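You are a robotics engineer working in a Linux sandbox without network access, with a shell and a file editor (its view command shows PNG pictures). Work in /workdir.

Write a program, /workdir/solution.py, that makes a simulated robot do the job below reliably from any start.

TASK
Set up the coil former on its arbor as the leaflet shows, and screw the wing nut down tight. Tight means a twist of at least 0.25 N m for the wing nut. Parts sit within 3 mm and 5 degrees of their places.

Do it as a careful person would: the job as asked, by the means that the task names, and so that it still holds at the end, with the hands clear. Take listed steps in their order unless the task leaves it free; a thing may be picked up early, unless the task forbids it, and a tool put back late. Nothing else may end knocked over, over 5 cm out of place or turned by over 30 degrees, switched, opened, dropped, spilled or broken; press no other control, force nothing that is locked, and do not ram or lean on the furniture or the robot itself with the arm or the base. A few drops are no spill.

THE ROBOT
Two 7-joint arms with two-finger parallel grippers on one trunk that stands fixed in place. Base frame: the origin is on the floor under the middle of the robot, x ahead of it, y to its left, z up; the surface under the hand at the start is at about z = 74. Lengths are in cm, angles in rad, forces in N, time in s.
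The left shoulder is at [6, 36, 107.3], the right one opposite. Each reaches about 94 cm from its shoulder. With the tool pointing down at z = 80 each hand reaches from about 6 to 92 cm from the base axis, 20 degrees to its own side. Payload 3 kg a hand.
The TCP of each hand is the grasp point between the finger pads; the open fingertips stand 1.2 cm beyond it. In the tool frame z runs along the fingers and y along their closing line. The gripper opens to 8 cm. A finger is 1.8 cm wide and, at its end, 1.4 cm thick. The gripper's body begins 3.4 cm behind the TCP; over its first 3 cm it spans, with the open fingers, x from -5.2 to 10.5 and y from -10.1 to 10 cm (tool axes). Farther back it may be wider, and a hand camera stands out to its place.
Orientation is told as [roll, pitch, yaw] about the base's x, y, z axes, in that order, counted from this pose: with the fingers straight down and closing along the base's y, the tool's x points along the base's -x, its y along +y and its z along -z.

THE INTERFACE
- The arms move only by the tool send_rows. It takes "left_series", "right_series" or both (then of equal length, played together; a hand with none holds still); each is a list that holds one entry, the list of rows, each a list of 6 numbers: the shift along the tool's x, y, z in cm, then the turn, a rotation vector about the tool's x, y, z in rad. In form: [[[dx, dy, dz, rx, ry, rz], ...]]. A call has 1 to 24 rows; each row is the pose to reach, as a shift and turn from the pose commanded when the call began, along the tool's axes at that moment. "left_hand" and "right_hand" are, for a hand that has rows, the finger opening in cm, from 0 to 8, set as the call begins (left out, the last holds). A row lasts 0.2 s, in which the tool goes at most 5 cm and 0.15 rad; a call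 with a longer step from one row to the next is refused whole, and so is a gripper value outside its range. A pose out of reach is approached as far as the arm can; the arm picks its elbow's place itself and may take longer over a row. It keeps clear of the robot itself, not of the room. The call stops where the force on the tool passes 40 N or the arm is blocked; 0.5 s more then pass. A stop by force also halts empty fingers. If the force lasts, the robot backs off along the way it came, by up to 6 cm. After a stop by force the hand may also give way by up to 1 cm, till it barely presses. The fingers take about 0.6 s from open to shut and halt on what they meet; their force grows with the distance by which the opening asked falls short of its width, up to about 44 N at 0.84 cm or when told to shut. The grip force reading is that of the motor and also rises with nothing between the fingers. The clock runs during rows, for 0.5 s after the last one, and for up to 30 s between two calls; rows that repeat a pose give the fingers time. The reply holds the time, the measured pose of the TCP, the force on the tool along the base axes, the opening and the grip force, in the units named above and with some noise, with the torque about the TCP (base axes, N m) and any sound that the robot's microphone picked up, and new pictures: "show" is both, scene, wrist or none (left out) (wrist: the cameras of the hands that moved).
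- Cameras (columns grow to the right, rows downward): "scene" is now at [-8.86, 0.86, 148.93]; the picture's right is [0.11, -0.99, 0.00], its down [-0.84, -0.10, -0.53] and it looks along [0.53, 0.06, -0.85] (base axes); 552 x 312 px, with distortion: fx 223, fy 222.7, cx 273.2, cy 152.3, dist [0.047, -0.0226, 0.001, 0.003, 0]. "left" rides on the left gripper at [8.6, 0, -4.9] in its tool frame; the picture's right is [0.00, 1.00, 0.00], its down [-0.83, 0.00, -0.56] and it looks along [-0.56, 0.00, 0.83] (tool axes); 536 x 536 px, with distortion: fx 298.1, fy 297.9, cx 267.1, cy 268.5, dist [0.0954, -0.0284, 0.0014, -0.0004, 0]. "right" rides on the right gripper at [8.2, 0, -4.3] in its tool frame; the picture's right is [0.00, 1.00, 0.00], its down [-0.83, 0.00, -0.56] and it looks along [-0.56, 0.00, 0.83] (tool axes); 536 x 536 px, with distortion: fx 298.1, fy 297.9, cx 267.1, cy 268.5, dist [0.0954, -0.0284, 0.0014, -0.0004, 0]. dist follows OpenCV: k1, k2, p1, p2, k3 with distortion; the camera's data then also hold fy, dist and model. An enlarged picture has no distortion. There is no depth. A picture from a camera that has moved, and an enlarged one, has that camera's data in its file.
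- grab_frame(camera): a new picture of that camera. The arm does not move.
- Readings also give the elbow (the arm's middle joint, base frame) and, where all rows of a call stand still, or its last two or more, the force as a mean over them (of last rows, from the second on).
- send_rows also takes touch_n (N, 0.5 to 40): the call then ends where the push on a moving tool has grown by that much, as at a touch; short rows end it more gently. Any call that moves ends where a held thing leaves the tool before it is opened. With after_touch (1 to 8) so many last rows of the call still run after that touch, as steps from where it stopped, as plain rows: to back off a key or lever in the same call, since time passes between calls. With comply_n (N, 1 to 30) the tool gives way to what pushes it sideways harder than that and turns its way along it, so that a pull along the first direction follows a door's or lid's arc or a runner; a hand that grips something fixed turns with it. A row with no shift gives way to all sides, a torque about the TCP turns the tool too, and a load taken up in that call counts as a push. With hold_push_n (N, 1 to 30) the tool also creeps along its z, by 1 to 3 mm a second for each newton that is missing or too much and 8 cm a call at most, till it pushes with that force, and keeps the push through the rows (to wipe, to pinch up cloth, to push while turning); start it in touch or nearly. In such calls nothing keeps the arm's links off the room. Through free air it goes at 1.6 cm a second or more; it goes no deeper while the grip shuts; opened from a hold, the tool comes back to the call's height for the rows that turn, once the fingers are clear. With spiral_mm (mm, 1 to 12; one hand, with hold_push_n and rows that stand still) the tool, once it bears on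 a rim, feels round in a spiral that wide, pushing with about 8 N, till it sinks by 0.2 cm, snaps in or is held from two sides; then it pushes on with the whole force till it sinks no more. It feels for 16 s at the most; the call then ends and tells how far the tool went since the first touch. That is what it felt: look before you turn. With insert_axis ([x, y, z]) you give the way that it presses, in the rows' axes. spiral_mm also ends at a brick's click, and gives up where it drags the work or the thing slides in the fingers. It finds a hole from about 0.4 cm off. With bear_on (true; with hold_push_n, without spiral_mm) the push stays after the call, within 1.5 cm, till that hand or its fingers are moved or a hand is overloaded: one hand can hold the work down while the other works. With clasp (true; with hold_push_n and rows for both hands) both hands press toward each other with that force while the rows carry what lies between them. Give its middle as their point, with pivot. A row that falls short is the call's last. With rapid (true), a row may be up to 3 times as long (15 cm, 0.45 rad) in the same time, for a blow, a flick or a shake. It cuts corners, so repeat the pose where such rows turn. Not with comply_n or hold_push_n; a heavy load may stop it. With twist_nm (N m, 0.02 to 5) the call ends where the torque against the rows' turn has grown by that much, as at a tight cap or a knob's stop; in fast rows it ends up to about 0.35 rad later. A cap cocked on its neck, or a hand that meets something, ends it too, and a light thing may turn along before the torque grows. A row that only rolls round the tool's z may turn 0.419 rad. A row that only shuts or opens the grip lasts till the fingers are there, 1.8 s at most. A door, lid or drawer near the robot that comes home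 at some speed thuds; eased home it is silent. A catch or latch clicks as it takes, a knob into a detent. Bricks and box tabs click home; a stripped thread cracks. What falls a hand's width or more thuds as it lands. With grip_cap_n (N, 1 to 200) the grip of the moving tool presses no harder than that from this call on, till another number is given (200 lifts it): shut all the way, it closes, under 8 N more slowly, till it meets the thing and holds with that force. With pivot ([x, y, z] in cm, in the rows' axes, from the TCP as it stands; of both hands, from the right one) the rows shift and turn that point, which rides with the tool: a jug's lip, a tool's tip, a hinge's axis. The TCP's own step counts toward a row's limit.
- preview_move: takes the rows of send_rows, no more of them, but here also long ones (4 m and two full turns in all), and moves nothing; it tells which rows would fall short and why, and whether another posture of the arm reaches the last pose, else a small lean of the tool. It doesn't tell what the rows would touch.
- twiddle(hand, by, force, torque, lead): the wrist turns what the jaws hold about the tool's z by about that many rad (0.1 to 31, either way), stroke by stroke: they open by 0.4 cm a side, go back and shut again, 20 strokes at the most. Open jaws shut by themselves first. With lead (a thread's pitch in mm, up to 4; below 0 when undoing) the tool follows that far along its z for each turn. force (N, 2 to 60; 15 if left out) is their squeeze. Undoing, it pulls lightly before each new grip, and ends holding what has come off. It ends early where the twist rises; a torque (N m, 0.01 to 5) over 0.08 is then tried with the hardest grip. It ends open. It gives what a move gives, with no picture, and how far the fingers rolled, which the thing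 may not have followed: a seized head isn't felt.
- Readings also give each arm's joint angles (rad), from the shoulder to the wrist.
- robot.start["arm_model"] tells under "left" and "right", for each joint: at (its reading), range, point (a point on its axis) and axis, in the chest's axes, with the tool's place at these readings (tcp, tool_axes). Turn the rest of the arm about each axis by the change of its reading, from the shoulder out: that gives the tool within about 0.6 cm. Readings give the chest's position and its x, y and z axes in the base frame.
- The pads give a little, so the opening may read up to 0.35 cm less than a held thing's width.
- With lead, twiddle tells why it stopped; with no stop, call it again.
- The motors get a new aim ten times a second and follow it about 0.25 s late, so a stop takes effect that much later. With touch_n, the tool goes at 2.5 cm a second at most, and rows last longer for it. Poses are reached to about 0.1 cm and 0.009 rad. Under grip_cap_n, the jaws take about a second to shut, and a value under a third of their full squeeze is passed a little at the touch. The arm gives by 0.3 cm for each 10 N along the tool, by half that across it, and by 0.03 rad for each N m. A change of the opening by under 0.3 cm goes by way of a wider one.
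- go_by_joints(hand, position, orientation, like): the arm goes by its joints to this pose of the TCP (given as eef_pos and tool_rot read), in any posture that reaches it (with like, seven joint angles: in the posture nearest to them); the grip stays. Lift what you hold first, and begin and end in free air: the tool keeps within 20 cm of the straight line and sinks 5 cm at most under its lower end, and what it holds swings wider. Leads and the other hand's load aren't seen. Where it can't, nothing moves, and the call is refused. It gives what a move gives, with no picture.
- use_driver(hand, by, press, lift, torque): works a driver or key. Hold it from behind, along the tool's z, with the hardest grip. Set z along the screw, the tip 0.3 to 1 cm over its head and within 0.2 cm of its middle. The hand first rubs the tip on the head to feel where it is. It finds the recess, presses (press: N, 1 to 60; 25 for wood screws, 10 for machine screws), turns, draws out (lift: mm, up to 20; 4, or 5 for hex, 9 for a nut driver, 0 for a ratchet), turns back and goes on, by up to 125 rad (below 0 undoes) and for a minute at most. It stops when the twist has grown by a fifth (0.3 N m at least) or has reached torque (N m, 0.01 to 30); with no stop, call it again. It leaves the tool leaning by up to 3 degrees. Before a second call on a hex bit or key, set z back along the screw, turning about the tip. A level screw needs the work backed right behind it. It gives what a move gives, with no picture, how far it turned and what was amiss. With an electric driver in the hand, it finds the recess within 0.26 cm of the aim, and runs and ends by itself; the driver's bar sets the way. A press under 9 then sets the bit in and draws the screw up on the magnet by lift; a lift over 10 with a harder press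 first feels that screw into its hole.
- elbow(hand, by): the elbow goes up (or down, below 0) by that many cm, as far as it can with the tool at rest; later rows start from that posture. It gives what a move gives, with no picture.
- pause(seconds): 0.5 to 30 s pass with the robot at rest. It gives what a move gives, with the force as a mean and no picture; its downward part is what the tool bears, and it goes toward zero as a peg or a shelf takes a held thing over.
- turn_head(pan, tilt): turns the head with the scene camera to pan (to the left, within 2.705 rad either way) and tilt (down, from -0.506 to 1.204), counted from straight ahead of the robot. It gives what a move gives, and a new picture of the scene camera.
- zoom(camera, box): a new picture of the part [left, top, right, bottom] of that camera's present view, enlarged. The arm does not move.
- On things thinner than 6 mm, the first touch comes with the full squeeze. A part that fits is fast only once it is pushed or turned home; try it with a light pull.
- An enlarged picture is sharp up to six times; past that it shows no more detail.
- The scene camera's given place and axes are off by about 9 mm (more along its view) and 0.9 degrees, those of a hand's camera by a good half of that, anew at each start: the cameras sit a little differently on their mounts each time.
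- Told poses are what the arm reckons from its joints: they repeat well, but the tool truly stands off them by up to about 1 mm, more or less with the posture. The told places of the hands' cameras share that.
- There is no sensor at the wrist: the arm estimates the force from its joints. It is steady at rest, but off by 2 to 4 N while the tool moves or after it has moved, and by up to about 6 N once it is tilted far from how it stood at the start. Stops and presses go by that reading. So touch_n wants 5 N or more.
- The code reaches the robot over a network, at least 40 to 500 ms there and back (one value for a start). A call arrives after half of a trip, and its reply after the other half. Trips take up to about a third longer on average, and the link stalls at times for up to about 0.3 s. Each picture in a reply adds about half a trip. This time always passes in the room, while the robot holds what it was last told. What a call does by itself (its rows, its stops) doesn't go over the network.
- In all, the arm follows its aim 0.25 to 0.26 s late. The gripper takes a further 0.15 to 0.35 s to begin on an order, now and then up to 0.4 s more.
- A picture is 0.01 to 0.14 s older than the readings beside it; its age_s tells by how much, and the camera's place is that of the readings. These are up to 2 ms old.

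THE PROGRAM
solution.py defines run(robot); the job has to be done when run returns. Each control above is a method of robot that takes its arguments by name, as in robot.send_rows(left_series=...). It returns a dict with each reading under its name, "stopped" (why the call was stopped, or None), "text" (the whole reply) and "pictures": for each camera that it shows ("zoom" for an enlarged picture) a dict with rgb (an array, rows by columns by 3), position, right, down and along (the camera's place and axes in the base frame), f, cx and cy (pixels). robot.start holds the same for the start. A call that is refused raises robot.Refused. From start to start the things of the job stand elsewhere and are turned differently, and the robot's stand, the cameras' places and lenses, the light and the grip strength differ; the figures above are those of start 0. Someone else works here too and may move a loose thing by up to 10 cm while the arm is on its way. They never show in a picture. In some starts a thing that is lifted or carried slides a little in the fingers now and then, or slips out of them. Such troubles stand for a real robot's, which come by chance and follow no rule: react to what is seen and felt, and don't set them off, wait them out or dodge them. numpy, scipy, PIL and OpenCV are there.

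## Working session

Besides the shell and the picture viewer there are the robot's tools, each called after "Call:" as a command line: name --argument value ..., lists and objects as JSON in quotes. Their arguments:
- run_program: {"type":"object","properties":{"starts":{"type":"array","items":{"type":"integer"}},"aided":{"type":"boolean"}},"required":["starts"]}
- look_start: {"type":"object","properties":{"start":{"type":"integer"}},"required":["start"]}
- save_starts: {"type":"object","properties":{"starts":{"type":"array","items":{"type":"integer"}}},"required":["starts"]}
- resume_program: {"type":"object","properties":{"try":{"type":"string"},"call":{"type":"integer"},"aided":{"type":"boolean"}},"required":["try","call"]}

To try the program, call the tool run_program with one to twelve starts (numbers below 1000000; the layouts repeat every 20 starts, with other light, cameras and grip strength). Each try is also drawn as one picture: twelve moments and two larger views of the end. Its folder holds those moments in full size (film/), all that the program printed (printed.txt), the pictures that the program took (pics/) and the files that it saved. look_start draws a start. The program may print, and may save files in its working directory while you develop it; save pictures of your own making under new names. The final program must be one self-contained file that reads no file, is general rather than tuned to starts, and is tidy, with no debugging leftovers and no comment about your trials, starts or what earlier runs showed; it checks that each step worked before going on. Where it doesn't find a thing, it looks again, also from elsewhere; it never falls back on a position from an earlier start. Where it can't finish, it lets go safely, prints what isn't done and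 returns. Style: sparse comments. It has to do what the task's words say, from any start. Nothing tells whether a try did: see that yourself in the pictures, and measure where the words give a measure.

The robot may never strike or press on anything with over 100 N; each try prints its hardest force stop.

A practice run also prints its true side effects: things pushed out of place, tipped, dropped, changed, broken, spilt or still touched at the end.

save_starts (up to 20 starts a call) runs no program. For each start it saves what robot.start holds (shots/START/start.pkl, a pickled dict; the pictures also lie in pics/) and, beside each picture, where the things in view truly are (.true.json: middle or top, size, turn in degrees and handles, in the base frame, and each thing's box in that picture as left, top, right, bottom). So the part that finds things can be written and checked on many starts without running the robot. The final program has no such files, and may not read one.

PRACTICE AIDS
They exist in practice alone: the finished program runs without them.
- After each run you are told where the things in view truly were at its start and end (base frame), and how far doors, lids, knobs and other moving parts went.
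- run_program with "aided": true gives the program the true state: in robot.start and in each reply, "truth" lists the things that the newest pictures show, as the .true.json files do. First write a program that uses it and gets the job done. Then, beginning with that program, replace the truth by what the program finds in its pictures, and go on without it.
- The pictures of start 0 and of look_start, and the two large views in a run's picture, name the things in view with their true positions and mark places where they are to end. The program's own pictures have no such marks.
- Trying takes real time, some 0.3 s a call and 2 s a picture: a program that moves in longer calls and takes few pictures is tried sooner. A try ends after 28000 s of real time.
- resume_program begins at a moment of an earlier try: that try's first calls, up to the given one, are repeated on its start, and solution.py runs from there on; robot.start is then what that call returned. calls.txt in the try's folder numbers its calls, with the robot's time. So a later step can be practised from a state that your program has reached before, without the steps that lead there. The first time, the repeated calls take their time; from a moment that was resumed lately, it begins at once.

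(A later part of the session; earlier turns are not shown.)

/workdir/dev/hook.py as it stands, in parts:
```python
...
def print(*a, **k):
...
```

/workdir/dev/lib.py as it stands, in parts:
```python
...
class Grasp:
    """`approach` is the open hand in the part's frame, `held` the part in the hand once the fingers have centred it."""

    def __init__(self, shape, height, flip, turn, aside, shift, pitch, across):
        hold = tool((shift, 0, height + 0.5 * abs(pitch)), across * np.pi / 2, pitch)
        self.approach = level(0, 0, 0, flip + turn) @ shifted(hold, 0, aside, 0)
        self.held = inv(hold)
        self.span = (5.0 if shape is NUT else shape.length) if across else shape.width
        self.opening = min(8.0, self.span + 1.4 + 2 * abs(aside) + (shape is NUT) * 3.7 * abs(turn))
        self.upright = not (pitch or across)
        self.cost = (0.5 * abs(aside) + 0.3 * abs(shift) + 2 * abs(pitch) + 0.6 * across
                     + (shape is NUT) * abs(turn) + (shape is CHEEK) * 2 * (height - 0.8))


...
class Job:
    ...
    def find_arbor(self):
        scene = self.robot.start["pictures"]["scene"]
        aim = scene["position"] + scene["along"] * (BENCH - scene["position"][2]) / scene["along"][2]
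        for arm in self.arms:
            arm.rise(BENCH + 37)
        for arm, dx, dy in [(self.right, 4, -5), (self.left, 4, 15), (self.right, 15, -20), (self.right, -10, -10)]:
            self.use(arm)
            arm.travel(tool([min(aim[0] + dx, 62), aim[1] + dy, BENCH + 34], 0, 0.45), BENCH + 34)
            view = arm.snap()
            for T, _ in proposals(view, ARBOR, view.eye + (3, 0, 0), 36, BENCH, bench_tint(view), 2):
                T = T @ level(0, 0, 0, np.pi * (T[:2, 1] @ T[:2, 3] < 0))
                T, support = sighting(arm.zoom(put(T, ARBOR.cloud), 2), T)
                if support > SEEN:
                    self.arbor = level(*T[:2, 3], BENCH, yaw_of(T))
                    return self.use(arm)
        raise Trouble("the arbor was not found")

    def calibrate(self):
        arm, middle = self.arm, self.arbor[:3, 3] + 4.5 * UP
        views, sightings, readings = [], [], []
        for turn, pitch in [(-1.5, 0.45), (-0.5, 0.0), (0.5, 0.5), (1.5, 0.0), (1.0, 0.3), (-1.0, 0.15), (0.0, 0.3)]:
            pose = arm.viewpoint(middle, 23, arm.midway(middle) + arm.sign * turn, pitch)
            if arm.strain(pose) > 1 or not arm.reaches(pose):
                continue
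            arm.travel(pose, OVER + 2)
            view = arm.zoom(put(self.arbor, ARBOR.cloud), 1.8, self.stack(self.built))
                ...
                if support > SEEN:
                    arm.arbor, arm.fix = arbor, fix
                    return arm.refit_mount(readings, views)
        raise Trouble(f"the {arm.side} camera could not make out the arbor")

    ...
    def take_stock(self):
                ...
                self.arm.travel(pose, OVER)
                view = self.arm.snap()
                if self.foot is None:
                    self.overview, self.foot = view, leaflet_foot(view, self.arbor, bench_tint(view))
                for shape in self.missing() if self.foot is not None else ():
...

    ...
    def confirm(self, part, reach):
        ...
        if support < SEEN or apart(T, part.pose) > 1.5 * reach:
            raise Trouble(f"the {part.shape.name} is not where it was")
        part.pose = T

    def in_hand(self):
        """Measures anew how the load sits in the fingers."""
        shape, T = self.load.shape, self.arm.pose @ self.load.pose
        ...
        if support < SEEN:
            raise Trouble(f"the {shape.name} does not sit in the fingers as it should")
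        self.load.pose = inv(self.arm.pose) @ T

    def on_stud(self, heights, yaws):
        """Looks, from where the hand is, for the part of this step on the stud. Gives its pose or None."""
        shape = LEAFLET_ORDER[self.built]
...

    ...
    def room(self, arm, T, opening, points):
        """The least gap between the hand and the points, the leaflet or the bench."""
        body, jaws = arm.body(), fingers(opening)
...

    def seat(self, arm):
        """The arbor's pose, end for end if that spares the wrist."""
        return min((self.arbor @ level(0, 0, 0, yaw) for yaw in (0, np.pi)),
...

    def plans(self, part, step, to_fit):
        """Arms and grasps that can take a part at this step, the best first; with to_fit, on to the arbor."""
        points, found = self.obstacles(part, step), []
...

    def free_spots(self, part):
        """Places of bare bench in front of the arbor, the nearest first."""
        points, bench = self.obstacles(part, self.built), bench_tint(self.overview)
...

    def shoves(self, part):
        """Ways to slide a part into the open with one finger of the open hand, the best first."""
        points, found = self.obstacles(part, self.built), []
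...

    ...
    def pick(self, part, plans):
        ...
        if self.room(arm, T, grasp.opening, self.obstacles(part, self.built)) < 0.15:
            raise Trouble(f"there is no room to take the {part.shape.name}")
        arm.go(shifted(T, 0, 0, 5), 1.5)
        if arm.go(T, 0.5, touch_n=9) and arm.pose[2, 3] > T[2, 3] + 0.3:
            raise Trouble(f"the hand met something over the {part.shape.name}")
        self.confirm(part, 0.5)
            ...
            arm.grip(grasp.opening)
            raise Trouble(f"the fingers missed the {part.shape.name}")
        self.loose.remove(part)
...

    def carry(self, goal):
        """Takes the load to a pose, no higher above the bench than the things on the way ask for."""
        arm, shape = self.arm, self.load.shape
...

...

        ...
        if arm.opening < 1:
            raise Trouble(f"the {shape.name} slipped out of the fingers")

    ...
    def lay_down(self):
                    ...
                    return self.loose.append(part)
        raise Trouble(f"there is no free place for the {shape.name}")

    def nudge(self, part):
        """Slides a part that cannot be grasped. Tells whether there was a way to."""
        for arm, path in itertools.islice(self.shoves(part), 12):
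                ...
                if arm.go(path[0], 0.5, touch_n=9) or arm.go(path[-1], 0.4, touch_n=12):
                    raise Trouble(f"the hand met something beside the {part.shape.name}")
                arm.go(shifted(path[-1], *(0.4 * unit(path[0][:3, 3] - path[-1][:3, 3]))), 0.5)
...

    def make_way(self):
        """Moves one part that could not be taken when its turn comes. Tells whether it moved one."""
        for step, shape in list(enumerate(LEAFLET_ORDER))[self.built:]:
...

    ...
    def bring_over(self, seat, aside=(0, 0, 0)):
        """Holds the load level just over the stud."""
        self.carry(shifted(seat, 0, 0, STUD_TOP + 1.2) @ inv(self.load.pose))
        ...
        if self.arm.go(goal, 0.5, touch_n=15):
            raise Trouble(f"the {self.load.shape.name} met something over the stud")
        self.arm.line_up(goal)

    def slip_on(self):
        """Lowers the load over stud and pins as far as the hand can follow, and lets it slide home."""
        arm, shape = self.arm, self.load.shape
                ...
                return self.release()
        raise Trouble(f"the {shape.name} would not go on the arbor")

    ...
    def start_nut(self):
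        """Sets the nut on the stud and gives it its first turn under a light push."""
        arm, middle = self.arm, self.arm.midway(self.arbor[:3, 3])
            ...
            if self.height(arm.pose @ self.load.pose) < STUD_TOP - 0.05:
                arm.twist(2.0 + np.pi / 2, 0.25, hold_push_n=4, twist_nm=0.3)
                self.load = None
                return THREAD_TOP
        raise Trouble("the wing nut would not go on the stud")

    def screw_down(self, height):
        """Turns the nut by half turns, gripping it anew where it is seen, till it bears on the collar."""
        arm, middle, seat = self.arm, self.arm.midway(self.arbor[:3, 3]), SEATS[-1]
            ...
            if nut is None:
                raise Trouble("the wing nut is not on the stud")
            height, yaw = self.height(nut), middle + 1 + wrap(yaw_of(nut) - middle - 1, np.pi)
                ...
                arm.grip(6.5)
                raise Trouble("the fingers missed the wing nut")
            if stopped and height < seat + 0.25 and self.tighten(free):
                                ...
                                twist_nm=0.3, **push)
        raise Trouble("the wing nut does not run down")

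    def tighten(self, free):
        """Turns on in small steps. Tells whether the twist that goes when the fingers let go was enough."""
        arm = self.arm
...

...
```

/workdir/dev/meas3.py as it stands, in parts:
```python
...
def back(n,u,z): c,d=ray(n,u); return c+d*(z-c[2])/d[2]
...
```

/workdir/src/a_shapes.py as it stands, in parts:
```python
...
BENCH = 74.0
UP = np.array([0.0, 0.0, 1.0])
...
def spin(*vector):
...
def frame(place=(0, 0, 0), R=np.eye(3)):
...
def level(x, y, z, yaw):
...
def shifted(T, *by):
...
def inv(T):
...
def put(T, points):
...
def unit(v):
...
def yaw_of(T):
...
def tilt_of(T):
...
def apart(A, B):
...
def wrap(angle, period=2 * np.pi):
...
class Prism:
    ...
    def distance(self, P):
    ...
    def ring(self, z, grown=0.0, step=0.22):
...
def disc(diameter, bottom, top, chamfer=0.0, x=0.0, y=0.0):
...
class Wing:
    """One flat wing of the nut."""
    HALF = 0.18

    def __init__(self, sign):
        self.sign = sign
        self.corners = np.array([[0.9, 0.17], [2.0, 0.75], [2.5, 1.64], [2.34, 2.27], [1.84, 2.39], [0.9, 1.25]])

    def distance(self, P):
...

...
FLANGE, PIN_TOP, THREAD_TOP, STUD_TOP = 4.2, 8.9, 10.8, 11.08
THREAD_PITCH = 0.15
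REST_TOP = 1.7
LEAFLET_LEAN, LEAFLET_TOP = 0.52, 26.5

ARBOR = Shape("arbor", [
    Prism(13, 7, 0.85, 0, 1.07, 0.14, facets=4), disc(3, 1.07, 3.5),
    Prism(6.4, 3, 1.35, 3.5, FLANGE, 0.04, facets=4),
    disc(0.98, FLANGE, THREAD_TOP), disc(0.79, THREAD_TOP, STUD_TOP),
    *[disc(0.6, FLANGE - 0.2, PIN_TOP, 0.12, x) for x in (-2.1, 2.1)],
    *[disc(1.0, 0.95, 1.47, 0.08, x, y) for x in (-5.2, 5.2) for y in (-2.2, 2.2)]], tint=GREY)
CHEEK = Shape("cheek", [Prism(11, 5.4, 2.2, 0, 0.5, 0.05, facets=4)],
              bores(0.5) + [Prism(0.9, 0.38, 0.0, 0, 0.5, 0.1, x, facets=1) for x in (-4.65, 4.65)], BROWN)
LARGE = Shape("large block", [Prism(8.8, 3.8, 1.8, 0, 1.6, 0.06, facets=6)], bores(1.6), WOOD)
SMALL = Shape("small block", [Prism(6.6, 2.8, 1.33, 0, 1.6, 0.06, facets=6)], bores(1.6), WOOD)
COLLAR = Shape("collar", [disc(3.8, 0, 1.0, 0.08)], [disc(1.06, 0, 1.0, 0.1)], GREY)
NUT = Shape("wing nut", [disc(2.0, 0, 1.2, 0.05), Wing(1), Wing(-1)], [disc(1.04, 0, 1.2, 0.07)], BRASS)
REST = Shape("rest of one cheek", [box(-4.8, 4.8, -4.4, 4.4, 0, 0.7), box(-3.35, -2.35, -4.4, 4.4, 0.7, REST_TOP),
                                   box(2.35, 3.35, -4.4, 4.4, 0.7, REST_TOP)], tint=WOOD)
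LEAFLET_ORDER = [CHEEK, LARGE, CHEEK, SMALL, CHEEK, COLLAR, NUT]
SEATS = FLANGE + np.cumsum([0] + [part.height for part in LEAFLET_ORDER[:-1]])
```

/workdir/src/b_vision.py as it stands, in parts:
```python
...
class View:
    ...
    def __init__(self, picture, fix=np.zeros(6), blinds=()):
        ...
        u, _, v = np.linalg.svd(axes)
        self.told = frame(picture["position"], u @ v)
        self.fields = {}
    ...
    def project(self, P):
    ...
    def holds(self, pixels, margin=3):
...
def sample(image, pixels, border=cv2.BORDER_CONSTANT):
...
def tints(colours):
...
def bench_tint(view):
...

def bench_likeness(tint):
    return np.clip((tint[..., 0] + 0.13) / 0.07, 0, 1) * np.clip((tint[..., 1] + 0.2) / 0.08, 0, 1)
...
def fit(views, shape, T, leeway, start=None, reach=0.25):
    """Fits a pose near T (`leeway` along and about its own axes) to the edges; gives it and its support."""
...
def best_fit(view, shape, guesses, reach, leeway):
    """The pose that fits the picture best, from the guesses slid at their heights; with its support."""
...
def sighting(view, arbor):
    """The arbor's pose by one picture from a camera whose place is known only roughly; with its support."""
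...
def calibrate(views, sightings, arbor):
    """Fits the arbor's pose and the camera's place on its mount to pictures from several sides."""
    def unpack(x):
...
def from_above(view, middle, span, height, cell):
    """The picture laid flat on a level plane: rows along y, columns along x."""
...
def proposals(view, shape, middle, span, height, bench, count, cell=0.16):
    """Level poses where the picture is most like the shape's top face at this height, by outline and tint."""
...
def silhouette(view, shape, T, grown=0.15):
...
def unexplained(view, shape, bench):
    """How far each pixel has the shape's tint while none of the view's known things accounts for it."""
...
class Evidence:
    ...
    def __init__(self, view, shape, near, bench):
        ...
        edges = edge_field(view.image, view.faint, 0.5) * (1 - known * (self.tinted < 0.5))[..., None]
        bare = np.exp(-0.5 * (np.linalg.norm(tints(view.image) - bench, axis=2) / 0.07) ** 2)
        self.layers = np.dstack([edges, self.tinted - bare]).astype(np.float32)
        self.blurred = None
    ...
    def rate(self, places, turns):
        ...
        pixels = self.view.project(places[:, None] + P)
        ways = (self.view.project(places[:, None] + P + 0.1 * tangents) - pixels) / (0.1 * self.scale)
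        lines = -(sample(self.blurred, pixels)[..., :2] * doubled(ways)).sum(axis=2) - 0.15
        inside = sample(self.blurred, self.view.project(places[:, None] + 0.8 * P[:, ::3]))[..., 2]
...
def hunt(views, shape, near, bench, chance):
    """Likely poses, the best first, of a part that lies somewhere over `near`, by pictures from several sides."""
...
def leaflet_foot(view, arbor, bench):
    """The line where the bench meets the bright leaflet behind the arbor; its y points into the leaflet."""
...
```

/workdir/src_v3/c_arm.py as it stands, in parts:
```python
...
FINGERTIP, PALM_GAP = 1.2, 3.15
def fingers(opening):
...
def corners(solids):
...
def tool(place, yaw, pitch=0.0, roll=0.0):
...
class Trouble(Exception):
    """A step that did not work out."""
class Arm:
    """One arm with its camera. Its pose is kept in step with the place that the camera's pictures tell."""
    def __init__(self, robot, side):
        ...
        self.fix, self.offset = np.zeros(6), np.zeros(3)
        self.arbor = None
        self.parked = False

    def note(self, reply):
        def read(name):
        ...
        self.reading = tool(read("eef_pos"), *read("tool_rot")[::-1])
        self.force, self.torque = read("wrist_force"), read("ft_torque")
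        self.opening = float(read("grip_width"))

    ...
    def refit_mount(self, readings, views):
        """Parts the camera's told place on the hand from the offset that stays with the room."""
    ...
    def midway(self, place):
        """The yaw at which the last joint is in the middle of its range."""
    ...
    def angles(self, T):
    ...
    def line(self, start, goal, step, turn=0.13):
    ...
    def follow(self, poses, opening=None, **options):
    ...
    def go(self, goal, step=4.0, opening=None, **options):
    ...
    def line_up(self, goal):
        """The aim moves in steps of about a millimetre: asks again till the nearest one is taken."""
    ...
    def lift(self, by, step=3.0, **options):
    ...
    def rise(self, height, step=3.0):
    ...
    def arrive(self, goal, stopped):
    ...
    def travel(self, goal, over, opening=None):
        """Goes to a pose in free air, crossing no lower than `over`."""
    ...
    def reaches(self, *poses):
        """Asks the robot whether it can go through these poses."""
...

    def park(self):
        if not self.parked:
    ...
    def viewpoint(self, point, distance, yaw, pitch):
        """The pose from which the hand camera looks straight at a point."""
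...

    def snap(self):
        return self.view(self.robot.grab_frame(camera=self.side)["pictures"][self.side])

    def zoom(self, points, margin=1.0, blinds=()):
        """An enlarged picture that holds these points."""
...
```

```bash
cd /workdir && python3 - <<'EOF'
p='src/b_vision.py'; s=open(p).read()
s=s.replace('''        ways = (self.view.project(places[:, None] + P + 0.1 * tangents) - pixels) / (0.1 * self.scale)
''','''        scales = self.view.picture["f"] / np.linalg.norm(toward, axis=1)[:, None, None]
        ways = (self.view.project(places[:, None] + P + 0.1 * tangents) - pixels) / (0.1 * scales)
''')
open(p,'w').write(s)

p='src/c_arm.py'; s=open(p).read()
s=s.replace('''    def snap(self):
        return self.view(self.robot.grab_frame(camera=self.side)["pictures"][self.side])
''','''    def snap(self, blinds=()):
        return self.view(self.robot.grab_frame(camera=self.side)["pictures"][self.side], blinds)
''')
open(p,'w').write(s)
EOF
cat > src/d_job.py <<'EOF'
# ---------------------------------------------------------------- parts and grasps

OVER = BENCH + 15.5
SEEN = 0.45
TIGHT = 0.6

# How far a fit may stray along and about a part's axes.
LYING, ASKEW, ANY_WAY = (1, 1, 0, 0, 0, 0.3), (0.2, 0.2, 0.05, 0.02, 0.02, 0.05), (1, 1, 1, 0.3, 0.3, 0.3)
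IN_HAND, ON_STUD = (0.7, 0.15, 0.4, 0.03, 0.15, 0.05), (0.06, 0.06, 0.4, 0.04, 0.04, 0.2)
ANY_YAW = np.arange(0, np.pi, np.pi / 26)

# The hand's pitch over the bench is bounded by its camera one way and by its wrist the other.
PITCHES = (-0.45, 0.9)


class Part:
    """A thing with its pose. It is askew unless it lies flat on the bench or on the cheek rest."""

    def __init__(self, shape, pose, askew=False):
        self.shape, self.pose, self.askew = shape, pose, askew

    @property
    def points(self):
        return put(self.pose, self.shape.cloud)

    @property
    def middle(self):
        return put(self.pose, self.shape.middle)

    def gap(self, points):
        return self.shape.distance(put(inv(self.pose), points)).min(initial=9)


class Grasp:
    """`approach` is the open hand in the part's frame, `held` the part in the hand once the fingers have centred it.

    The fingertips reach `cover` past the point that they close on. Without a pitch the hand leans with the part.
    """

    def __init__(self, part, turn, across, cover, shift, aside, pitch):
        shape = part.shape
        height = Wing.TIP if across and shape is NUT else shape.height / 2
        grip = level(0, 0, height, turn + across * np.pi / 2) @ frame((shift, 0, 0))
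        up = (part.pose @ grip)[2, :3]
        self.upright = pitch is None and not across
        self.roll = 0.0
        if pitch is None:
            pitch = 0.0
        else:
            self.roll = np.arcsin(np.clip(up[1], -1, 1))
            grip = grip @ frame(R=spin(0, np.arctan2(up[0], up[2]), 0) @ spin(-self.roll, 0, 0))
        hold = grip @ tool((0, 0, FINGERTIP - cover + 0.5 * abs(pitch)), 0, pitch)
        self.approach, self.held = hold @ frame((0, aside, 0)), inv(hold)
        self.lead_in = grip[:3, 2]
        self.span = (2 * Wing.REACH if shape is NUT else shape.length) if across else shape.width
        skew = abs(np.sin(turn)) * (shape is NUT)
        self.opening = min(8.0, self.span + 1.4 + 2 * abs(aside) + 4 * skew)
        self.cost = (0.5 * abs(aside) + 0.3 * abs(shift) + 2 * abs(pitch) + 0.6 * across + skew - cover
                     + 3 * abs(self.roll) + 6 * abs(righting(shape, self.held)[1]))


def righting(shape, held):
    """The hand's pitch that sets a held part down best, and the tilt that the part is left with."""
    ideal = wrap(np.arctan2(held[0, 2], -held[2, 2]), 2 * np.pi if shape is NUT else np.pi)
    pitch = np.clip(ideal, *PITCHES)
    return pitch, ideal - pitch


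def grasps(part, upright):
    shape = part.shape
    covers = {CHEEK: (0.65, 0.15), LARGE: (0.2,), SMALL: (0.4,), COLLAR: (0.35,), NUT: (0.45,)}[shape]
    turns = {COLLAR: np.arange(0, 3, np.pi / 12), NUT: (0, 0.3, -0.3, 0.6, -0.6)}.get(shape, (0,))
    shifts = {CHEEK: (1, 2.5), LARGE: (1, 2), SMALL: (1,)}.get(shape, () if upright else (0.55,))
    aside = {CHEEK: 0.6, LARGE: 1.2}.get(shape, 1.6)
    pitches = [None] + ([] if upright else [0.22, -0.22, 0.42, -0.42] + [0.0] * part.askew)
    for flip, pitch in itertools.product((0, np.pi), pitches):
        ways = [(turn, False, cover, shift, side) for turn, cover, shift, side
                in itertools.product(turns, covers, (0, *shifts, *np.negative(shifts)), (0, aside, -aside))
                if not (shape is NUT and turn and side)]
        if not upright:
            ways += [(0, True, cover, 0, 0) for cover in {SMALL: (0.4,), NUT: (0.9, 0.7, 0.48)}.get(shape, ())]
        for turn, *way in ways:
            grasp = Grasp(part, flip + turn, *way, pitch)
            if abs(grasp.roll) < 0.42 and (part.pose @ grasp.approach)[2, 2] < -0.8:
                yield grasp


# ---------------------------------------------------------------- the workplace

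class Workplace:
    """What is known of the bench, and the ways to look at it."""

    def __init__(self, robot):
        self.robot = robot
        self.left, self.right = self.arms = Arm(robot, "left"), Arm(robot, "right")
        self.arm = self.right
        self.arbor = self.foot = self.overview = self.stage = self.load = None
        self.loose, self.rests = [], []
        self.built = 0
        self.chance = np.random.default_rng(0)

    def use(self, arm):
        for other in self.arms:
            if other is not arm:
                other.park()
        self.arm = arm
        if self.arbor is not None:
            if arm.arbor is None:
                self.calibrate()
            self.arbor = arm.arbor

    def stack(self, count):
        seated = zip(LEAFLET_ORDER[:count], SEATS)
        return [Part(ARBOR, self.arbor)] + [Part(shape, shifted(self.arbor, 0, 0, seat)) for shape, seat in seated]

    def things(self, step, but=None):
        """Everything but one part, as it will stand at this step."""
        loose = [part for part in self.loose if part is not but and part.shape in LEAFLET_ORDER[step:]]
        return self.stack(step) + self.rests + loose

    def obstacles(self, step, but=None):
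        return np.vstack([thing.points for thing in self.things(step, but)])

    def blinds(self, things):
        return [(thing.shape, thing.pose) for thing in things]

    def height(self, T):
        return T[2, 3] - self.arbor[2, 3]

    def lying(self, shape):
        return [part for part in self.loose if part.shape is shape]

    def missing(self):
        wanted = LEAFLET_ORDER[self.built:]
        return [shape for shape in dict.fromkeys(wanted) if len(self.lying(shape)) < wanted.count(shape)]

    def before_leaflet(self, points):
        _, y, z = put(inv(self.foot), points).T
        return (z * np.sin(LEAFLET_LEAN) - y * np.cos(LEAFLET_LEAN)).min()

    def room(self, arm, T, opening, points):
        """The least gap between the hand and the points, the leaflet or the bench."""
        body, jaws = arm.body(), fingers(opening)
        hull, tips = put(T, corners(body)), put(T, corners(jaws))
        lowest = tips[:, 2].min()
        P = put(inv(T), points[points[:, 2] > lowest - 0.08])
        P = P[np.hypot(P[:, 0], P[:, 1]) < 13.5]
        return min(*[solid.distance(P).min(initial=9) for solid in body + jaws], self.before_leaflet(hull),
                   self.before_leaflet(tips), hull[:, 2].min() - BENCH, 1 + 5 * (lowest - self.arbor[2, 3]))

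    def on_stage(self, points):
        """Whether only bare bench and the things of this job were at these places to begin with."""
        return sample(self.stage, self.overview.project(points))

    def find_arbor(self):
        scene = self.robot.start["pictures"]["scene"]
        aim = scene["position"] + scene["along"] * (BENCH - scene["position"][2]) / scene["along"][2]
        for arm in self.arms:
            arm.rise(BENCH + 37)
        for arm, dx, dy in [(self.right, 4, -5), (self.left, 4, 15), (self.right, 15, -20), (self.right, -10, -10)]:
            self.use(arm)
            arm.travel(tool([min(aim[0] + dx, 62), aim[1] + dy, BENCH + 34], 0, 0.45), BENCH + 34)
            view = arm.snap()
            for T, _ in proposals(view, ARBOR, view.eye + (3, 0, 0), 36, BENCH, bench_tint(view), 2):
                T = T @ level(0, 0, 0, np.pi * (T[:2, 1] @ T[:2, 3] < 0))
                T, support = sighting(arm.zoom(put(T, ARBOR.cloud), 2), T)
                if support > SEEN:
                    self.arbor = level(*T[:2, 3], BENCH, yaw_of(T))
                    return self.use(arm)
        raise Trouble("the arbor was not found")

    def calibrate(self):
        arm, middle = self.arm, self.arbor[:3, 3] + 4.5 * UP
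        views, sightings, readings = [], [], []
        for turn, pitch in [(-1.5, 0.45), (-0.5, 0.0), (0.5, 0.5), (1.5, 0.0), (1.0, 0.3), (-1.0, 0.15), (0.0, 0.3)]:
            pose = arm.viewpoint(middle, 23, arm.midway(middle) + arm.sign * turn, pitch)
            if arm.strain(pose) > 1 or not arm.reaches(pose):
                continue
            arm.travel(pose, OVER + 2)
            view = arm.zoom(put(self.arbor, ARBOR.cloud), 1.8)
            T, support = sighting(view, self.arbor)
            if support > SEEN:
                views, sightings, readings = views + [view], sightings + [T], readings + [arm.reading]
            if len(views) >= 4:
                arbor, fix, support = calibrate(views, sightings, self.arbor)
                if support > SEEN:
                    arm.arbor, arm.fix = arbor, fix
                    return arm.refit_mount(readings, views)
        raise Trouble(f"the {arm.side} camera could not make out the arbor")

    def overviews(self):
        """Pictures of the bench from above, each with the point under it, for as long as a part is missing."""
        for x, y in [(0, -5), (14, -8), (-14, -8), (0, -16), (0, 3)]:
            middle = put(self.arbor, np.array([x, y, 0]))
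            pose = self.arm.viewpoint(middle, 42, yaw_of(self.arbor) + np.pi / 2, 0.5)
            if self.missing() and self.arm.strain(pose) < 1 and self.arm.reaches(pose):
                self.arm.travel(pose, OVER)
                view = self.arm.snap()
                self.arm.bench = bench_tint(view)
                yield view, middle

    def take_stock(self):
        """Finds the leaflet and the parts as they are laid out, and notes what else stands on the bench."""
        self.loose, self.foot = [], None
        for view, middle in self.overviews():
            if self.foot is None:
                self.overview, self.foot = view, leaflet_foot(view, self.arbor, self.arm.bench)
            for shape in self.missing() if self.foot is not None else ():
                self.spot(view, middle, shape)
        if self.foot is None:
            raise Trouble("the leaflet was not found")
        self.rests = [Part(REST, shifted(part.pose, 0, 0, -REST_TOP))
                      for part in self.lying(CHEEK) if self.height(part.pose) > 1]
        own = [silhouette(self.overview, thing.shape, thing.pose, 1.0) for thing in self.things(0)]
        self.stage = cv2.medianBlur(np.uint8(bare(self.overview, self.arm.bench, 0.15) | np.any(own, axis=0)), 7)

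    def spot(self, view, middle, shape):
        height = middle[2] + REST_TOP * (shape is CHEEK)
        for T, _ in proposals(view, shape, middle, 34, height, self.arm.bench, LEAFLET_ORDER.count(shape) + 3):
            taken = [self.arbor] + [part.pose for part in self.loose]
            in_front = self.before_leaflet(T[None, :3, 3]) > 1
            if shape in self.missing() and in_front and all(apart(T, S) > 2.5 for S in taken):
                guesses = [T @ level(0, 0, 0, yaw) for yaw in (ANY_YAW[::2] if shape is NUT else [0])]
                if shape is CHEEK:
                    ray = T[:3, 3] - view.eye
                    guesses.append(shifted(T, *(-REST_TOP * ray / ray[2])))
                T, support = best_fit(self.close_up(Part(shape, T), 1.5), shape, guesses, 1.0, LYING)
                if support > SEEN:
                    self.loose.append(Part(shape, T))

    def close_up(self, part, margin):
        return self.arm.zoom(part.points, margin, self.blinds(self.stack(self.built)))

    def confirm(self, part, reach):
        """Measures a part's place anew. One that is not there is given up as missing."""
        view = self.close_up(part, reach + 0.5)
        T, support = best_fit(view, part.shape, [part.pose], reach, ASKEW if part.askew else LYING)
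        if support < SEEN - 0.1 * part.askew or apart(T, part.pose) > 1.5 * reach:
            self.loose.remove(part)
            return False
        part.pose = T
        return True

    def search(self):
        """Finds the missing parts, however they lie."""
        tried = []
        for view, middle in self.overviews():
            if not tried:
                for part in [part for part in self.loose if view.holds(view.project(part.points)).all()]:
                    self.confirm(part, 0.6)
                green = bare(view, self.arm.bench, 0.1)
                self.rests = [rest for rest in self.rests if sample(green, view.project(rest.points[None])).mean() < 0.6]
            for shape in self.missing():
                view.blinds += self.blinds(self.things(self.built))
                for point in self.strays(view, middle, shape):
                    fresh = all(other is not shape or np.linalg.norm(point - there) > 1.5 for other, there in tried)
                    if shape in self.missing() and fresh:
                        tried.append((shape, point))
                        self.examine(shape, point)
        for shape in self.missing():
            raise Trouble(f"the {shape.name} was not found")

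    def strays(self, view, middle, shape):
        """Points on the bench where an overview shows this shape's tint and no known thing."""
        P = from_above(view, middle, 36, BENCH + 1.5, 0.25)[2]
        tinted = sample(unexplained(view, shape, self.arm.bench), view.project(P)) * self.on_stage(P)
        tinted = cv2.GaussianBlur(tinted, (0, 0), 1.2 * shape.width)
        for _ in range(2 + len(LEAFLET_ORDER[self.built:]) // 3):
            k = np.unravel_index(tinted.argmax(), tinted.shape)
            if tinted[k] > 0.06:
                yield P[k]
            tinted[np.linalg.norm(P - P[k], axis=2) < 1.5 + shape.length / 2] = 0

    def look_round(self, point, size):
        """Pictures of a point from up to three sides, none of them across the arbor."""
        x, y, _ = point - self.arbor[:3, 3]
        inward = np.arctan2(-y, -x) if np.hypot(x, y) > 3 else yaw_of(self.arbor) + np.pi / 2
        box = point + np.array(list(itertools.product((-size, size), repeat=3))) * (0.7, 0.7, 0.3)
        points = self.obstacles(self.built)
        for arm in sorted(self.arms, key=lambda arm: arm.strain(tool(point + 15 * UP, arm.midway(point))) > 0.8
                          or 0.5 * (arm is not self.arm)):
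            self.use(arm)
            poses = [arm.viewpoint(point, 27, inward + turn, 0.05) for turn in (1.5, -1.5, 0, 0.8, -0.8, 2.3, -2.3)]
            poses = (T for T in poses if arm.strain(T) < 0.97 and self.room(arm, T, 8, points) > 1.5 and arm.reaches(T))
            poses = sorted(itertools.islice(poses, 3), key=lambda T: arm.angles(T)[0])
            if len(poses) > 1:
                for T in poses:
                    arm.travel(T, OVER + 2, 8)
                    yield arm.zoom(box, 0, self.blinds(self.things(self.built)))
                return

    def examine(self, shape, point, guesses=()):
        """Looks for a part at a point from several sides, and takes note of it. Tells whether it is there."""
        if np.linalg.norm(point[:2] - self.arbor[:2, 3]) < 5:
            point = np.r_[point[:2], self.arbor[2, 3] + (SEATS[self.built] + PIN_TOP) / 2]
        views = list(self.look_round(point, shape.length / 2 + 3))
        if not views:
            return False
        core, things = shape.body.ring(shape.height / 2, -0.25)[0], self.things(self.built)

        def possible(T):
            return min(thing.gap(put(T, core)) for thing in things) > -0.15

        poses = [*guesses, *itertools.islice(filter(possible, hunt(views, shape, point, self.arm.bench, self.chance)), 5)]
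        found = [fit(views, shape, T, ANY_WAY) for T in poses]
        T, support = max((entry for entry in found if possible(entry[0])), key=lambda entry: entry[1], default=(None, 0))
        if support > SEEN:
            self.take_note(shape, T)
        return support > SEEN

    def take_note(self, shape, T):
        if T[2, 2] < 0 and shape is not NUT:
            T = T @ frame(2 * shape.middle, spin(np.pi, 0, 0))
        floor = REST_TOP * (self.height(T) > 1)
        if self.seated(shape, T, 0.3):
            self.built += 1
        elif tilt_of(T) < 0.1 - shape.length / 200 and abs(self.height(T) - floor) < 0.25:
            self.loose.append(Part(shape, level(*T[:2, 3], self.arbor[2, 3] + floor, yaw_of(T))))
        else:
            self.loose.append(Part(shape, T, True))

    def seated(self, shape, T, slack):
        in_line = shape is COLLAR or abs(wrap(yaw_of(T) - yaw_of(self.arbor), np.pi)) < 0.1
        return (shape is LEAFLET_ORDER[self.built] and shape is not NUT and in_line and apart(T, self.arbor) < 0.3
                and abs(self.height(T) - SEATS[self.built]) < slack and tilt_of(T) < 0.07)

    def on_stud(self, height, yaws):
        """Looks, from where the hand is, for the part of this step on the stud. Gives its pose or None."""
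        shape = LEAFLET_ORDER[self.built]
        guesses = [self.arbor @ level(0, 0, height, yaw) for yaw in yaws]
        view = self.arm.zoom(np.vstack([put(T, shape.cloud) for T in guesses]), 1.0, [(ARBOR, self.arbor)])
        T, support = best_fit(view, shape, guesses, 0.1, ON_STUD)
        return T if support > SEEN else None

    def in_hand(self):
        """Measures anew how the load sits in the fingers."""
        shape, T = self.load.shape, self.arm.pose @ self.load.pose
        view = self.arm.zoom(put(T, shape.cloud), 0.8)
        found = [best_fit(view, shape, [T], 0.1, IN_HAND)]
        if found[0][1] < 0.72:
            yaws = np.arange(-0.6, 0.61, 0.15) if shape is NUT else [0]
            guesses = [self.arm.pose @ frame(R=spin(0, tilt, 0) @ spin(0, 0, yaw)) @ self.load.pose
                       for tilt in np.arange(-0.4, 0.41, 0.1) for yaw in yaws]
            found.append(best_fit(view, shape, guesses, 1.2, IN_HAND))
        T, support = max(found, key=lambda entry: entry[1])
        if support < SEEN:
            raise Trouble(f"the {shape.name} does not sit in the fingers as it should")
        self.load.pose = inv(self.arm.pose) @ T


EOF
cat > src/e_job.py <<'EOF'
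# ---------------------------------------------------------------- the job

class Job(Workplace):
    def __init__(self, robot):
        super().__init__(robot)
        self.setbacks = 0

    # planning

    def seat(self, arm):
        """The arbor's pose, end for end if that spares the wrist."""
        return min((self.arbor @ level(0, 0, 0, yaw) for yaw in (0, np.pi)),
                   key=lambda S: abs(wrap(yaw_of(S) - arm.midway(S[:3, 3]))))

    def plans(self, part, step, to_fit):
        """Arms and grasps that can take a part at this step, the best first; with to_fit, on to the arbor."""
        points, queue = self.obstacles(step, part), []
        reach = {arm: arm.strain(self.seat(arm) @ tool((0, 0, PIN_TOP), 0)) * to_fit for arm in self.arms}
        for k, (arm, grasp) in enumerate(itertools.product(self.arms, grasps(part, to_fit))):
            T = part.pose @ grasp.approach
            strain = max(arm.strain(T), arm.strain(shifted(T, 0, 0, 14)), reach[arm])
            if strain < 1:
                whim = self.chance.uniform(0, 0.4 * max(0, self.setbacks - 1))
                cost = grasp.cost + max(strain, 4 * strain - 2.55) + 0.4 * (arm is not self.arm) + whim
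                heapq.heappush(queue, (cost, k, False, arm, grasp))
        while queue:
            cost, k, checked, arm, grasp = heapq.heappop(queue)
            if checked:
                yield arm, grasp
                continue
            T = part.pose @ grasp.approach
            room = self.room(arm, T, grasp.opening, points)
            if room > 0.35 and all(self.room(arm, shifted(T, 0, 0, z), grasp.opening, points) > 0.35 for z in (3, 6)):
                heapq.heappush(queue, (cost + 2 * max(0, 1 - room), k, True, arm, grasp))

    def free_spots(self, part):
        """Places of bare bench in front of the arbor, the nearest first."""
        points = self.obstacles(self.built)
        around = corners([disc(d, 0, 0) for d in np.arange(2, part.shape.length + 9, 2)])
        spots = [self.arbor @ level(x, y, 0, 0) for x in range(-24, 25, 3) for y in range(-6, -25, -3)]
        gaps = [np.linalg.norm(points[:, :2] - spot[:2, 3], axis=1).min() - part.shape.length / 2 for spot in spots]
        for spot, gap in sorted(zip(spots, gaps), key=lambda entry: apart(entry[0], part.pose) - 3 * min(entry[1], 4)):
            if gap > 1 and apart(spot, self.arbor) > 12 and self.on_stage(put(spot, around)[None]).mean() > 0.95:
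                yield spot

    def shoves(self, part):
        """Ways to slide a part into the open with one finger of the open hand, the best first."""
        points, found = self.obstacles(self.built, part), []
        for angle, length in itertools.product(yaw_of(self.arbor) + np.arange(12) * np.pi / 6, (2.5, 4, 6)):
            heading = np.array([np.cos(angle), np.sin(angle), 0])
            end = Part(part.shape, shifted(part.pose, *(length * heading)))
            out, gap = apart(end.pose, self.arbor), min(end.gap(points), self.before_leaflet(end.points))
            if gap < 0.3 or out > max(15, apart(part.pose, self.arbor)):
                continue
            middle = part.points.mean(axis=0)
            behind = middle + heading * (((part.points - middle) @ heading).min() - 1.9)
            for arm, quarter, finger, pitch in itertools.product(self.arms, range(4), (4.7, -4.7), (0, 0.35, -0.35)):
                T = tool([*behind[:2], self.arbor[2, 3] + 1.4 + 0.5 * abs(pitch)], angle + quarter * np.pi / 2, pitch)
                start = T @ frame((0, finger, 0))
                gain = min(out, 13) + min(gap, 3) - abs(pitch) - (arm is not self.arm)
                found.append((gain, arm, [shifted(start, *(k * heading)) for k in np.linspace(0, length + 1, 3)]))
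        for _, arm, path in sorted(found, key=lambda entry: -entry[0]):
            if (arm.strain(path[0]) < 0.95 and self.room(arm, path[0], 8, np.vstack([points, part.points])) > 0.35
                    and all(self.room(arm, T, 8, points) > 0.35 for T in path[1:])):
                yield arm, path

    # handling

    def pick(self, part, to_fit):
        """Takes a part by the best plan that the arm can follow. Tells whether there was one."""
        for arm, grasp in itertools.islice(self.plans(part, self.built, to_fit), 12):
            self.use(arm)
            T = part.pose @ grasp.approach
            if arm.reaches(shifted(T, 0, 0, 14), T):
                break
        else:
            return False
        arm.travel(shifted(T, 0, 0, 7), OVER, grasp.opening)
        if not self.confirm(part, 1.0):
            raise Trouble(f"the {part.shape.name} is not where it was")
        T = part.pose @ grasp.approach
        if self.room(arm, T, grasp.opening, self.obstacles(self.built, part)) < 0.15:
            raise Trouble(f"there is no room to take the {part.shape.name}")
        near = shifted(T, *(2 * part.pose[:3, :3] @ grasp.lead_in))
        arm.go(shifted(near, 0, 0, 3), 1.5)
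        way = arm.line(arm.pose, near, 0.5) + arm.line(near, T, 0.5)
        if arm.follow(way, touch_n=9) and arm.pose[2, 3] > T[2, 3] + 0.3:
            self.loose.remove(part)
            raise Trouble(f"the hand met something over the {part.shape.name}")
        if not part.askew and not self.confirm(part, 0.5):
            raise Trouble(f"the {part.shape.name} is not where it was")
        self.loose.remove(part)
        if abs(arm.grip(0) - grasp.span + 0.1) > 0.4:
            arm.grip(grasp.opening)
            raise Trouble(f"the fingers missed the {part.shape.name}")
        self.load = Part(part.shape, grasp.held)
        return True

    def carry(self, goal):
        """Takes the load to a pose, no higher above the bench than the things on the way ask for."""
        arm, shape = self.arm, self.load.shape
        points = self.obstacles(self.built)

        def lowest(T):
            near = apart(T, self.arbor) < 6 + shape.length / 2 and apart(goal, self.arbor) < 3
            for z in np.arange(goal[2, 3] if near else BENCH + 3, OVER + 3, 0.5):
                S = shifted(T, 0, 0, z - T[2, 3])
                load = Part(shape, S @ self.load.pose)
                if (load.gap(points) > 0.9 and load.points[:, 2].min() > BENCH + 1.5
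                        and (near or self.room(arm, S, arm.opening, points) > 1.2)):
                    return z
            return OVER + 3

        way = [arm.pose, *arm.line(arm.pose, goal, 3.0)]
        heights = np.maximum([lowest(T) for T in way], np.r_[arm.pose[2, 3], np.zeros(len(way) - 2), goal[2, 3]])
        heights = np.minimum(np.maximum.accumulate(heights), np.maximum.accumulate(heights[::-1])[::-1])
        marks = [arm.pose]
        for k, z in enumerate(np.maximum(heights[:-1], heights[1:])):
            marks += [shifted(T, 0, 0, z - T[2, 3]) for T in way[k:k + 2]]
        legs = [(a, b) for a, b in zip(marks, marks[1:] + [goal]) if np.abs(a - b).max() > 1e-6]
        stopped = arm.follow([T for a, b in legs for T in arm.line(a, b, 3.1, 0.14)])
        if arm.opening < 0.8:
            raise Trouble(f"the {shape.name} slipped out of the fingers")
        arm.arrive(goal, stopped)

    def release(self):
        self.arm.grip(min(8.0, self.arm.opening + 1.2))
        self.load = None
        self.arm.rise(OVER, 2.0)

    def lay_down(self):
        """Sets the load on bare bench, as near upright as the hand can, and looks how it has come to lie."""
        arm, shape, held = self.arm, self.load.shape, self.load.pose
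        pitch, tilt = righting(shape, held)
        if shape is NUT and abs(tilt) > 0.7:
            pitch = np.clip(pitch + tilt - np.copysign(np.pi / 2, tilt), *PITCHES)
        lows = np.vstack([put(held, shape.cloud), corners(fingers(arm.opening))])
        points, step = self.obstacles(self.built), LEAFLET_ORDER.index(shape, self.built)
        yaws = arm.angles(arm.pose)[0] + np.pi / 4 * np.array([0, 1, -1, 2, -2, 3, -3, 4])
        for spot in itertools.islice(self.free_spots(Part(shape, arm.pose @ held)), 25):
            for yaw in yaws:
                T = tool((0, 0, 0), yaw, pitch)
                T[:3, 3] = spot[:3, 3] - np.r_[put(T @ held, shape.middle)[:2], put(T, lows)[:, 2].min()]
                flat = Part(shape, spot @ level(0, 0, 0, yaw_of(T @ held) - yaw_of(spot)))
                if (arm.strain(T) < 0.9 and self.room(arm, shifted(T, 0, 0, 0.2), 8, points) > 0.5
                        and any(self.plans(flat, step, True)) and arm.reaches(T, shifted(T, 0, 0, 13))):
                    self.carry(shifted(T, 0, 0, 1.5))
                    arm.go(T, 0.3, touch_n=7)
                    self.release()
                    return self.examine(shape, flat.middle, [flat.pose])
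        raise Trouble(f"there is no free place for the {shape.name}")

    def nudge(self, part):
        """Slides a part that cannot be grasped. Tells whether there was a way to."""
        for arm, path in itertools.islice(self.shoves(part), 12):
            self.use(arm)
            if arm.reaches(shifted(path[0], 0, 0, 14), *path):
                arm.travel(shifted(path[0], 0, 0, 11), OVER, 8)
                self.loose.remove(part)
                if arm.go(path[0], 0.5, touch_n=9) or arm.go(path[-1], 0.4, touch_n=12):
                    raise Trouble(f"the hand met something beside the {part.shape.name}")
                arm.go(shifted(path[-1], *(0.4 * unit(path[0][:3, 3] - path[-1][:3, 3]))), 0.5)
                return True
        return False

    def relocate(self, part):
        """Moves a part to where it can be taken. Tells whether there was a way to."""
        if self.pick(part, False):
            self.lay_down()
            return True
        return self.nudge(part)

    def make_way(self):
        """Moves one part that could not be taken when its turn comes. Tells whether it moved one."""
        for step, shape in list(enumerate(LEAFLET_ORDER))[self.built:]:
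            parts = self.lying(shape)
            later_cheek = shape is CHEEK and step > self.built
            if not later_cheek and not any(any(self.plans(part, step, True)) for part in parts):
                if any(self.relocate(part) for part in parts):
                    return True
        return False

    # building

    def bring_over(self, seat, aside):
        """Holds the load level just over the stud."""
        self.carry(shifted(seat, 0, 0, STUD_TOP + 1.2) @ inv(self.load.pose))
        self.in_hand()
        if self.load.shape in (COLLAR, NUT):
            seat = level(*seat[:3, 3], yaw_of(self.arm.pose @ self.load.pose))
        goal = seat @ level(*aside[:2], STUD_TOP + 0.6, aside[2]) @ inv(self.load.pose)
        if self.arm.go(goal, 0.5, touch_n=15):
            raise Trouble(f"the {self.load.shape.name} met something over the stud")
        self.arm.line_up(goal)

    def nearest_seat(self, low, high):
        """The load's pose at the arbor's foot that asks the least turn of a hand between these turns of the wrist."""
        arm, middle = self.arm, self.arm.midway(self.arbor[:3, 3])
        now, ahead = arm.angles(arm.pose)[0], yaw_of(arm.pose @ self.load.pose) - arm.angles(arm.pose)[0]
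        if self.load.shape in (COLLAR, NUT):
            return level(*self.arbor[:3, 3], np.clip(now, middle + low, middle + high) + ahead)
        yaws = [middle + wrap(yaw_of(self.arbor) + flip - ahead - middle) for flip in (0, np.pi)]
        yaws = [yaw for yaw in yaws if low < yaw - middle < high]
        return level(*self.arbor[:3, 3], min(yaws, key=lambda yaw: abs(yaw - now)) + ahead)

    def slip_on(self):
        """Lowers the load over stud and pins as far as the hand can follow, and lets it slide home."""
        arm, shape = self.arm, self.load.shape
        for aside in [(0, 0, 0), (0, 0, 0), (0.15, 0, 0), (-0.15, 0, 0), (0, 0.15, 0.03), (0, -0.15, -0.03)]:
            self.bring_over(self.nearest_seat(-2.0, 2.0), aside)
            start = self.height(arm.pose @ self.load.pose)
            end = max(SEATS[self.built] + 0.05, start - self.height(arm.pose) + STUD_TOP - PALM_GAP)
            arm.lift(end - start, 0.3, touch_n=18)
            if arm.opening < 0.8 or self.height(arm.pose @ self.load.pose) < max(end + 0.35, PIN_TOP - 1.0):
                return self.release()
        raise Trouble(f"the {shape.name} would not go on the arbor")

    def check_step(self):
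        """Counts the step as done only if its part is seen in its seat."""
        shape, seat = LEAFLET_ORDER[self.built], SEATS[self.built]
        self.arm.grip(8, rows=2)
        T = self.on_stud(seat, [0])
        if T is not None and self.seated(shape, T, 0.2):
            self.built += 1
        else:
            self.examine(shape, self.arbor[:3, 3], [shifted(self.arbor, 0, 0, seat)])

    def start_nut(self):
        """Sets the nut on the stud and gives it its first turn under a light push."""
        arm, middle = self.arm, self.arm.midway(self.arbor[:3, 3])
        for aside in [(0, 0, 0), (0, 0, 0), (0.15, 0, 0), (-0.15, 0, 0), (0, 0.15, 0), (0, -0.15, 0)]:
            self.bring_over(self.nearest_seat(-0.2, 2.0), aside)
            arm.lift(THREAD_TOP - 0.3 - self.height(arm.pose @ self.load.pose), 0.15, touch_n=9)
            if arm.opening < 0.8:
                raise Trouble("the wing nut slipped out of the fingers")
            if self.height(arm.pose @ self.load.pose) < STUD_TOP - 0.05:
                self.load = None
                return arm.twist(min(3.5, arm.angles(arm.pose)[0] - middle + 2.3), 0.25, hold_push_n=4, twist_nm=0.3)
        raise Trouble("the wing nut would not go on the stud")

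    def screw_down(self, height):
        """Turns the nut by half turns, gripping it anew where it is seen, till it bears on the collar."""
        arm, middle, seat = self.arm, self.arm.midway(self.arbor[:3, 3]), SEATS[-1]
        heights = []
        while len(heights) < 5 or heights[-5] > heights[-1] + 0.12:
            arm.grip(6.5)
            nut = self.on_stud(height, ANY_YAW)
            if nut is None:
                raise Trouble("the wing nut is not on the stud")
            height, yaw = self.height(nut), middle + 0.7 + wrap(yaw_of(nut) - middle - 0.7, np.pi)
            heights.append(height)
            arm.twist(arm.angles(arm.pose)[0] - yaw, 0.3)
            arm.line_up(tool([*nut[:2, 3], self.arbor[2, 3] + max(height, seat) + 1.5], yaw))
            if abs(arm.grip(0) - NUT.width) > 0.4:
                raise Trouble("the fingers missed the wing nut")
            push = {"hold_push_n": 4} if height > THREAD_TOP - 0.05 else {"pitch": THREAD_PITCH}
            if arm.twist(np.pi, 0.25 if height > seat + 0.25 else 0.13, twist_nm=0.3, **push):
                if height > seat + 0.4:
                    arm.twist(-1.5, 0.15, THREAD_PITCH)
                elif self.tighten():
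                    self.built += 1
                    return
        raise Trouble("the wing nut does not run down")

    def tighten(self):
        """Turns on in small steps. Tells whether the twist that goes when the fingers let go was enough."""
        arm = self.arm
        for _ in range(10):
            if arm.torque[2] > TIGHT + 0.15:
                break
            arm.twist(0.02, 0.008)
        twist = arm.mean_twist()
        arm.grip(6.5)
        twist -= arm.mean_twist()
        print(f"The wing nut took a twist of {twist:.2f} N m.")
        return twist > TIGHT - 0.15

    def advance(self):
        """Fits the next part, or first moves one that lies askew or out of the fingers' reach."""
        shape = LEAFLET_ORDER[self.built]
        parts = sorted(self.lying(shape), key=lambda part: (not part.askew, apart(part.pose, self.arbor)))
        first = parts[0]
        if shape is NUT and apart(first.pose, self.arbor) < 0.3 and tilt_of(first.pose) < 0.15:
            self.loose.remove(first)
            self.use(min(self.arms, key=lambda arm: np.linalg.norm(arm.shoulder - first.middle)))
            self.arm.travel(self.seat(self.arm) @ tool((0, 0, self.height(first.pose) + 2.5), 0), OVER, 6.5)
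            return self.screw_down(self.height(first.pose))
        askew = [part for part in self.loose if part.askew]
        if any(self.relocate(part) for part in askew if part is not first or not any(self.plans(part, self.built, True))):
            return
        if not askew and self.make_way():
            return
        if not any(self.pick(part, True) for part in ([first] if askew else parts)):
            raise Trouble(f"the {shape.name} is out of reach")
        if shape is NUT:
            self.start_nut()
            self.screw_down(THREAD_TOP)
        else:
            self.slip_on()
            self.check_step()

    def free_hand(self):
        """Lays down what the hand still carries, or lets go of what is fixed, and draws back."""
        if self.load is not None and self.arm.grip(0) > 0.8:
            self.lay_down()
        elif self.load is None and self.arm.opening < 3:
            self.arm.grip(self.arm.opening + 1.2)
        self.load = None
        self.arm.rise(OVER, 2.0)

    def get_bearings(self):
        self.free_hand()
        if self.arbor is None:
            self.find_arbor()
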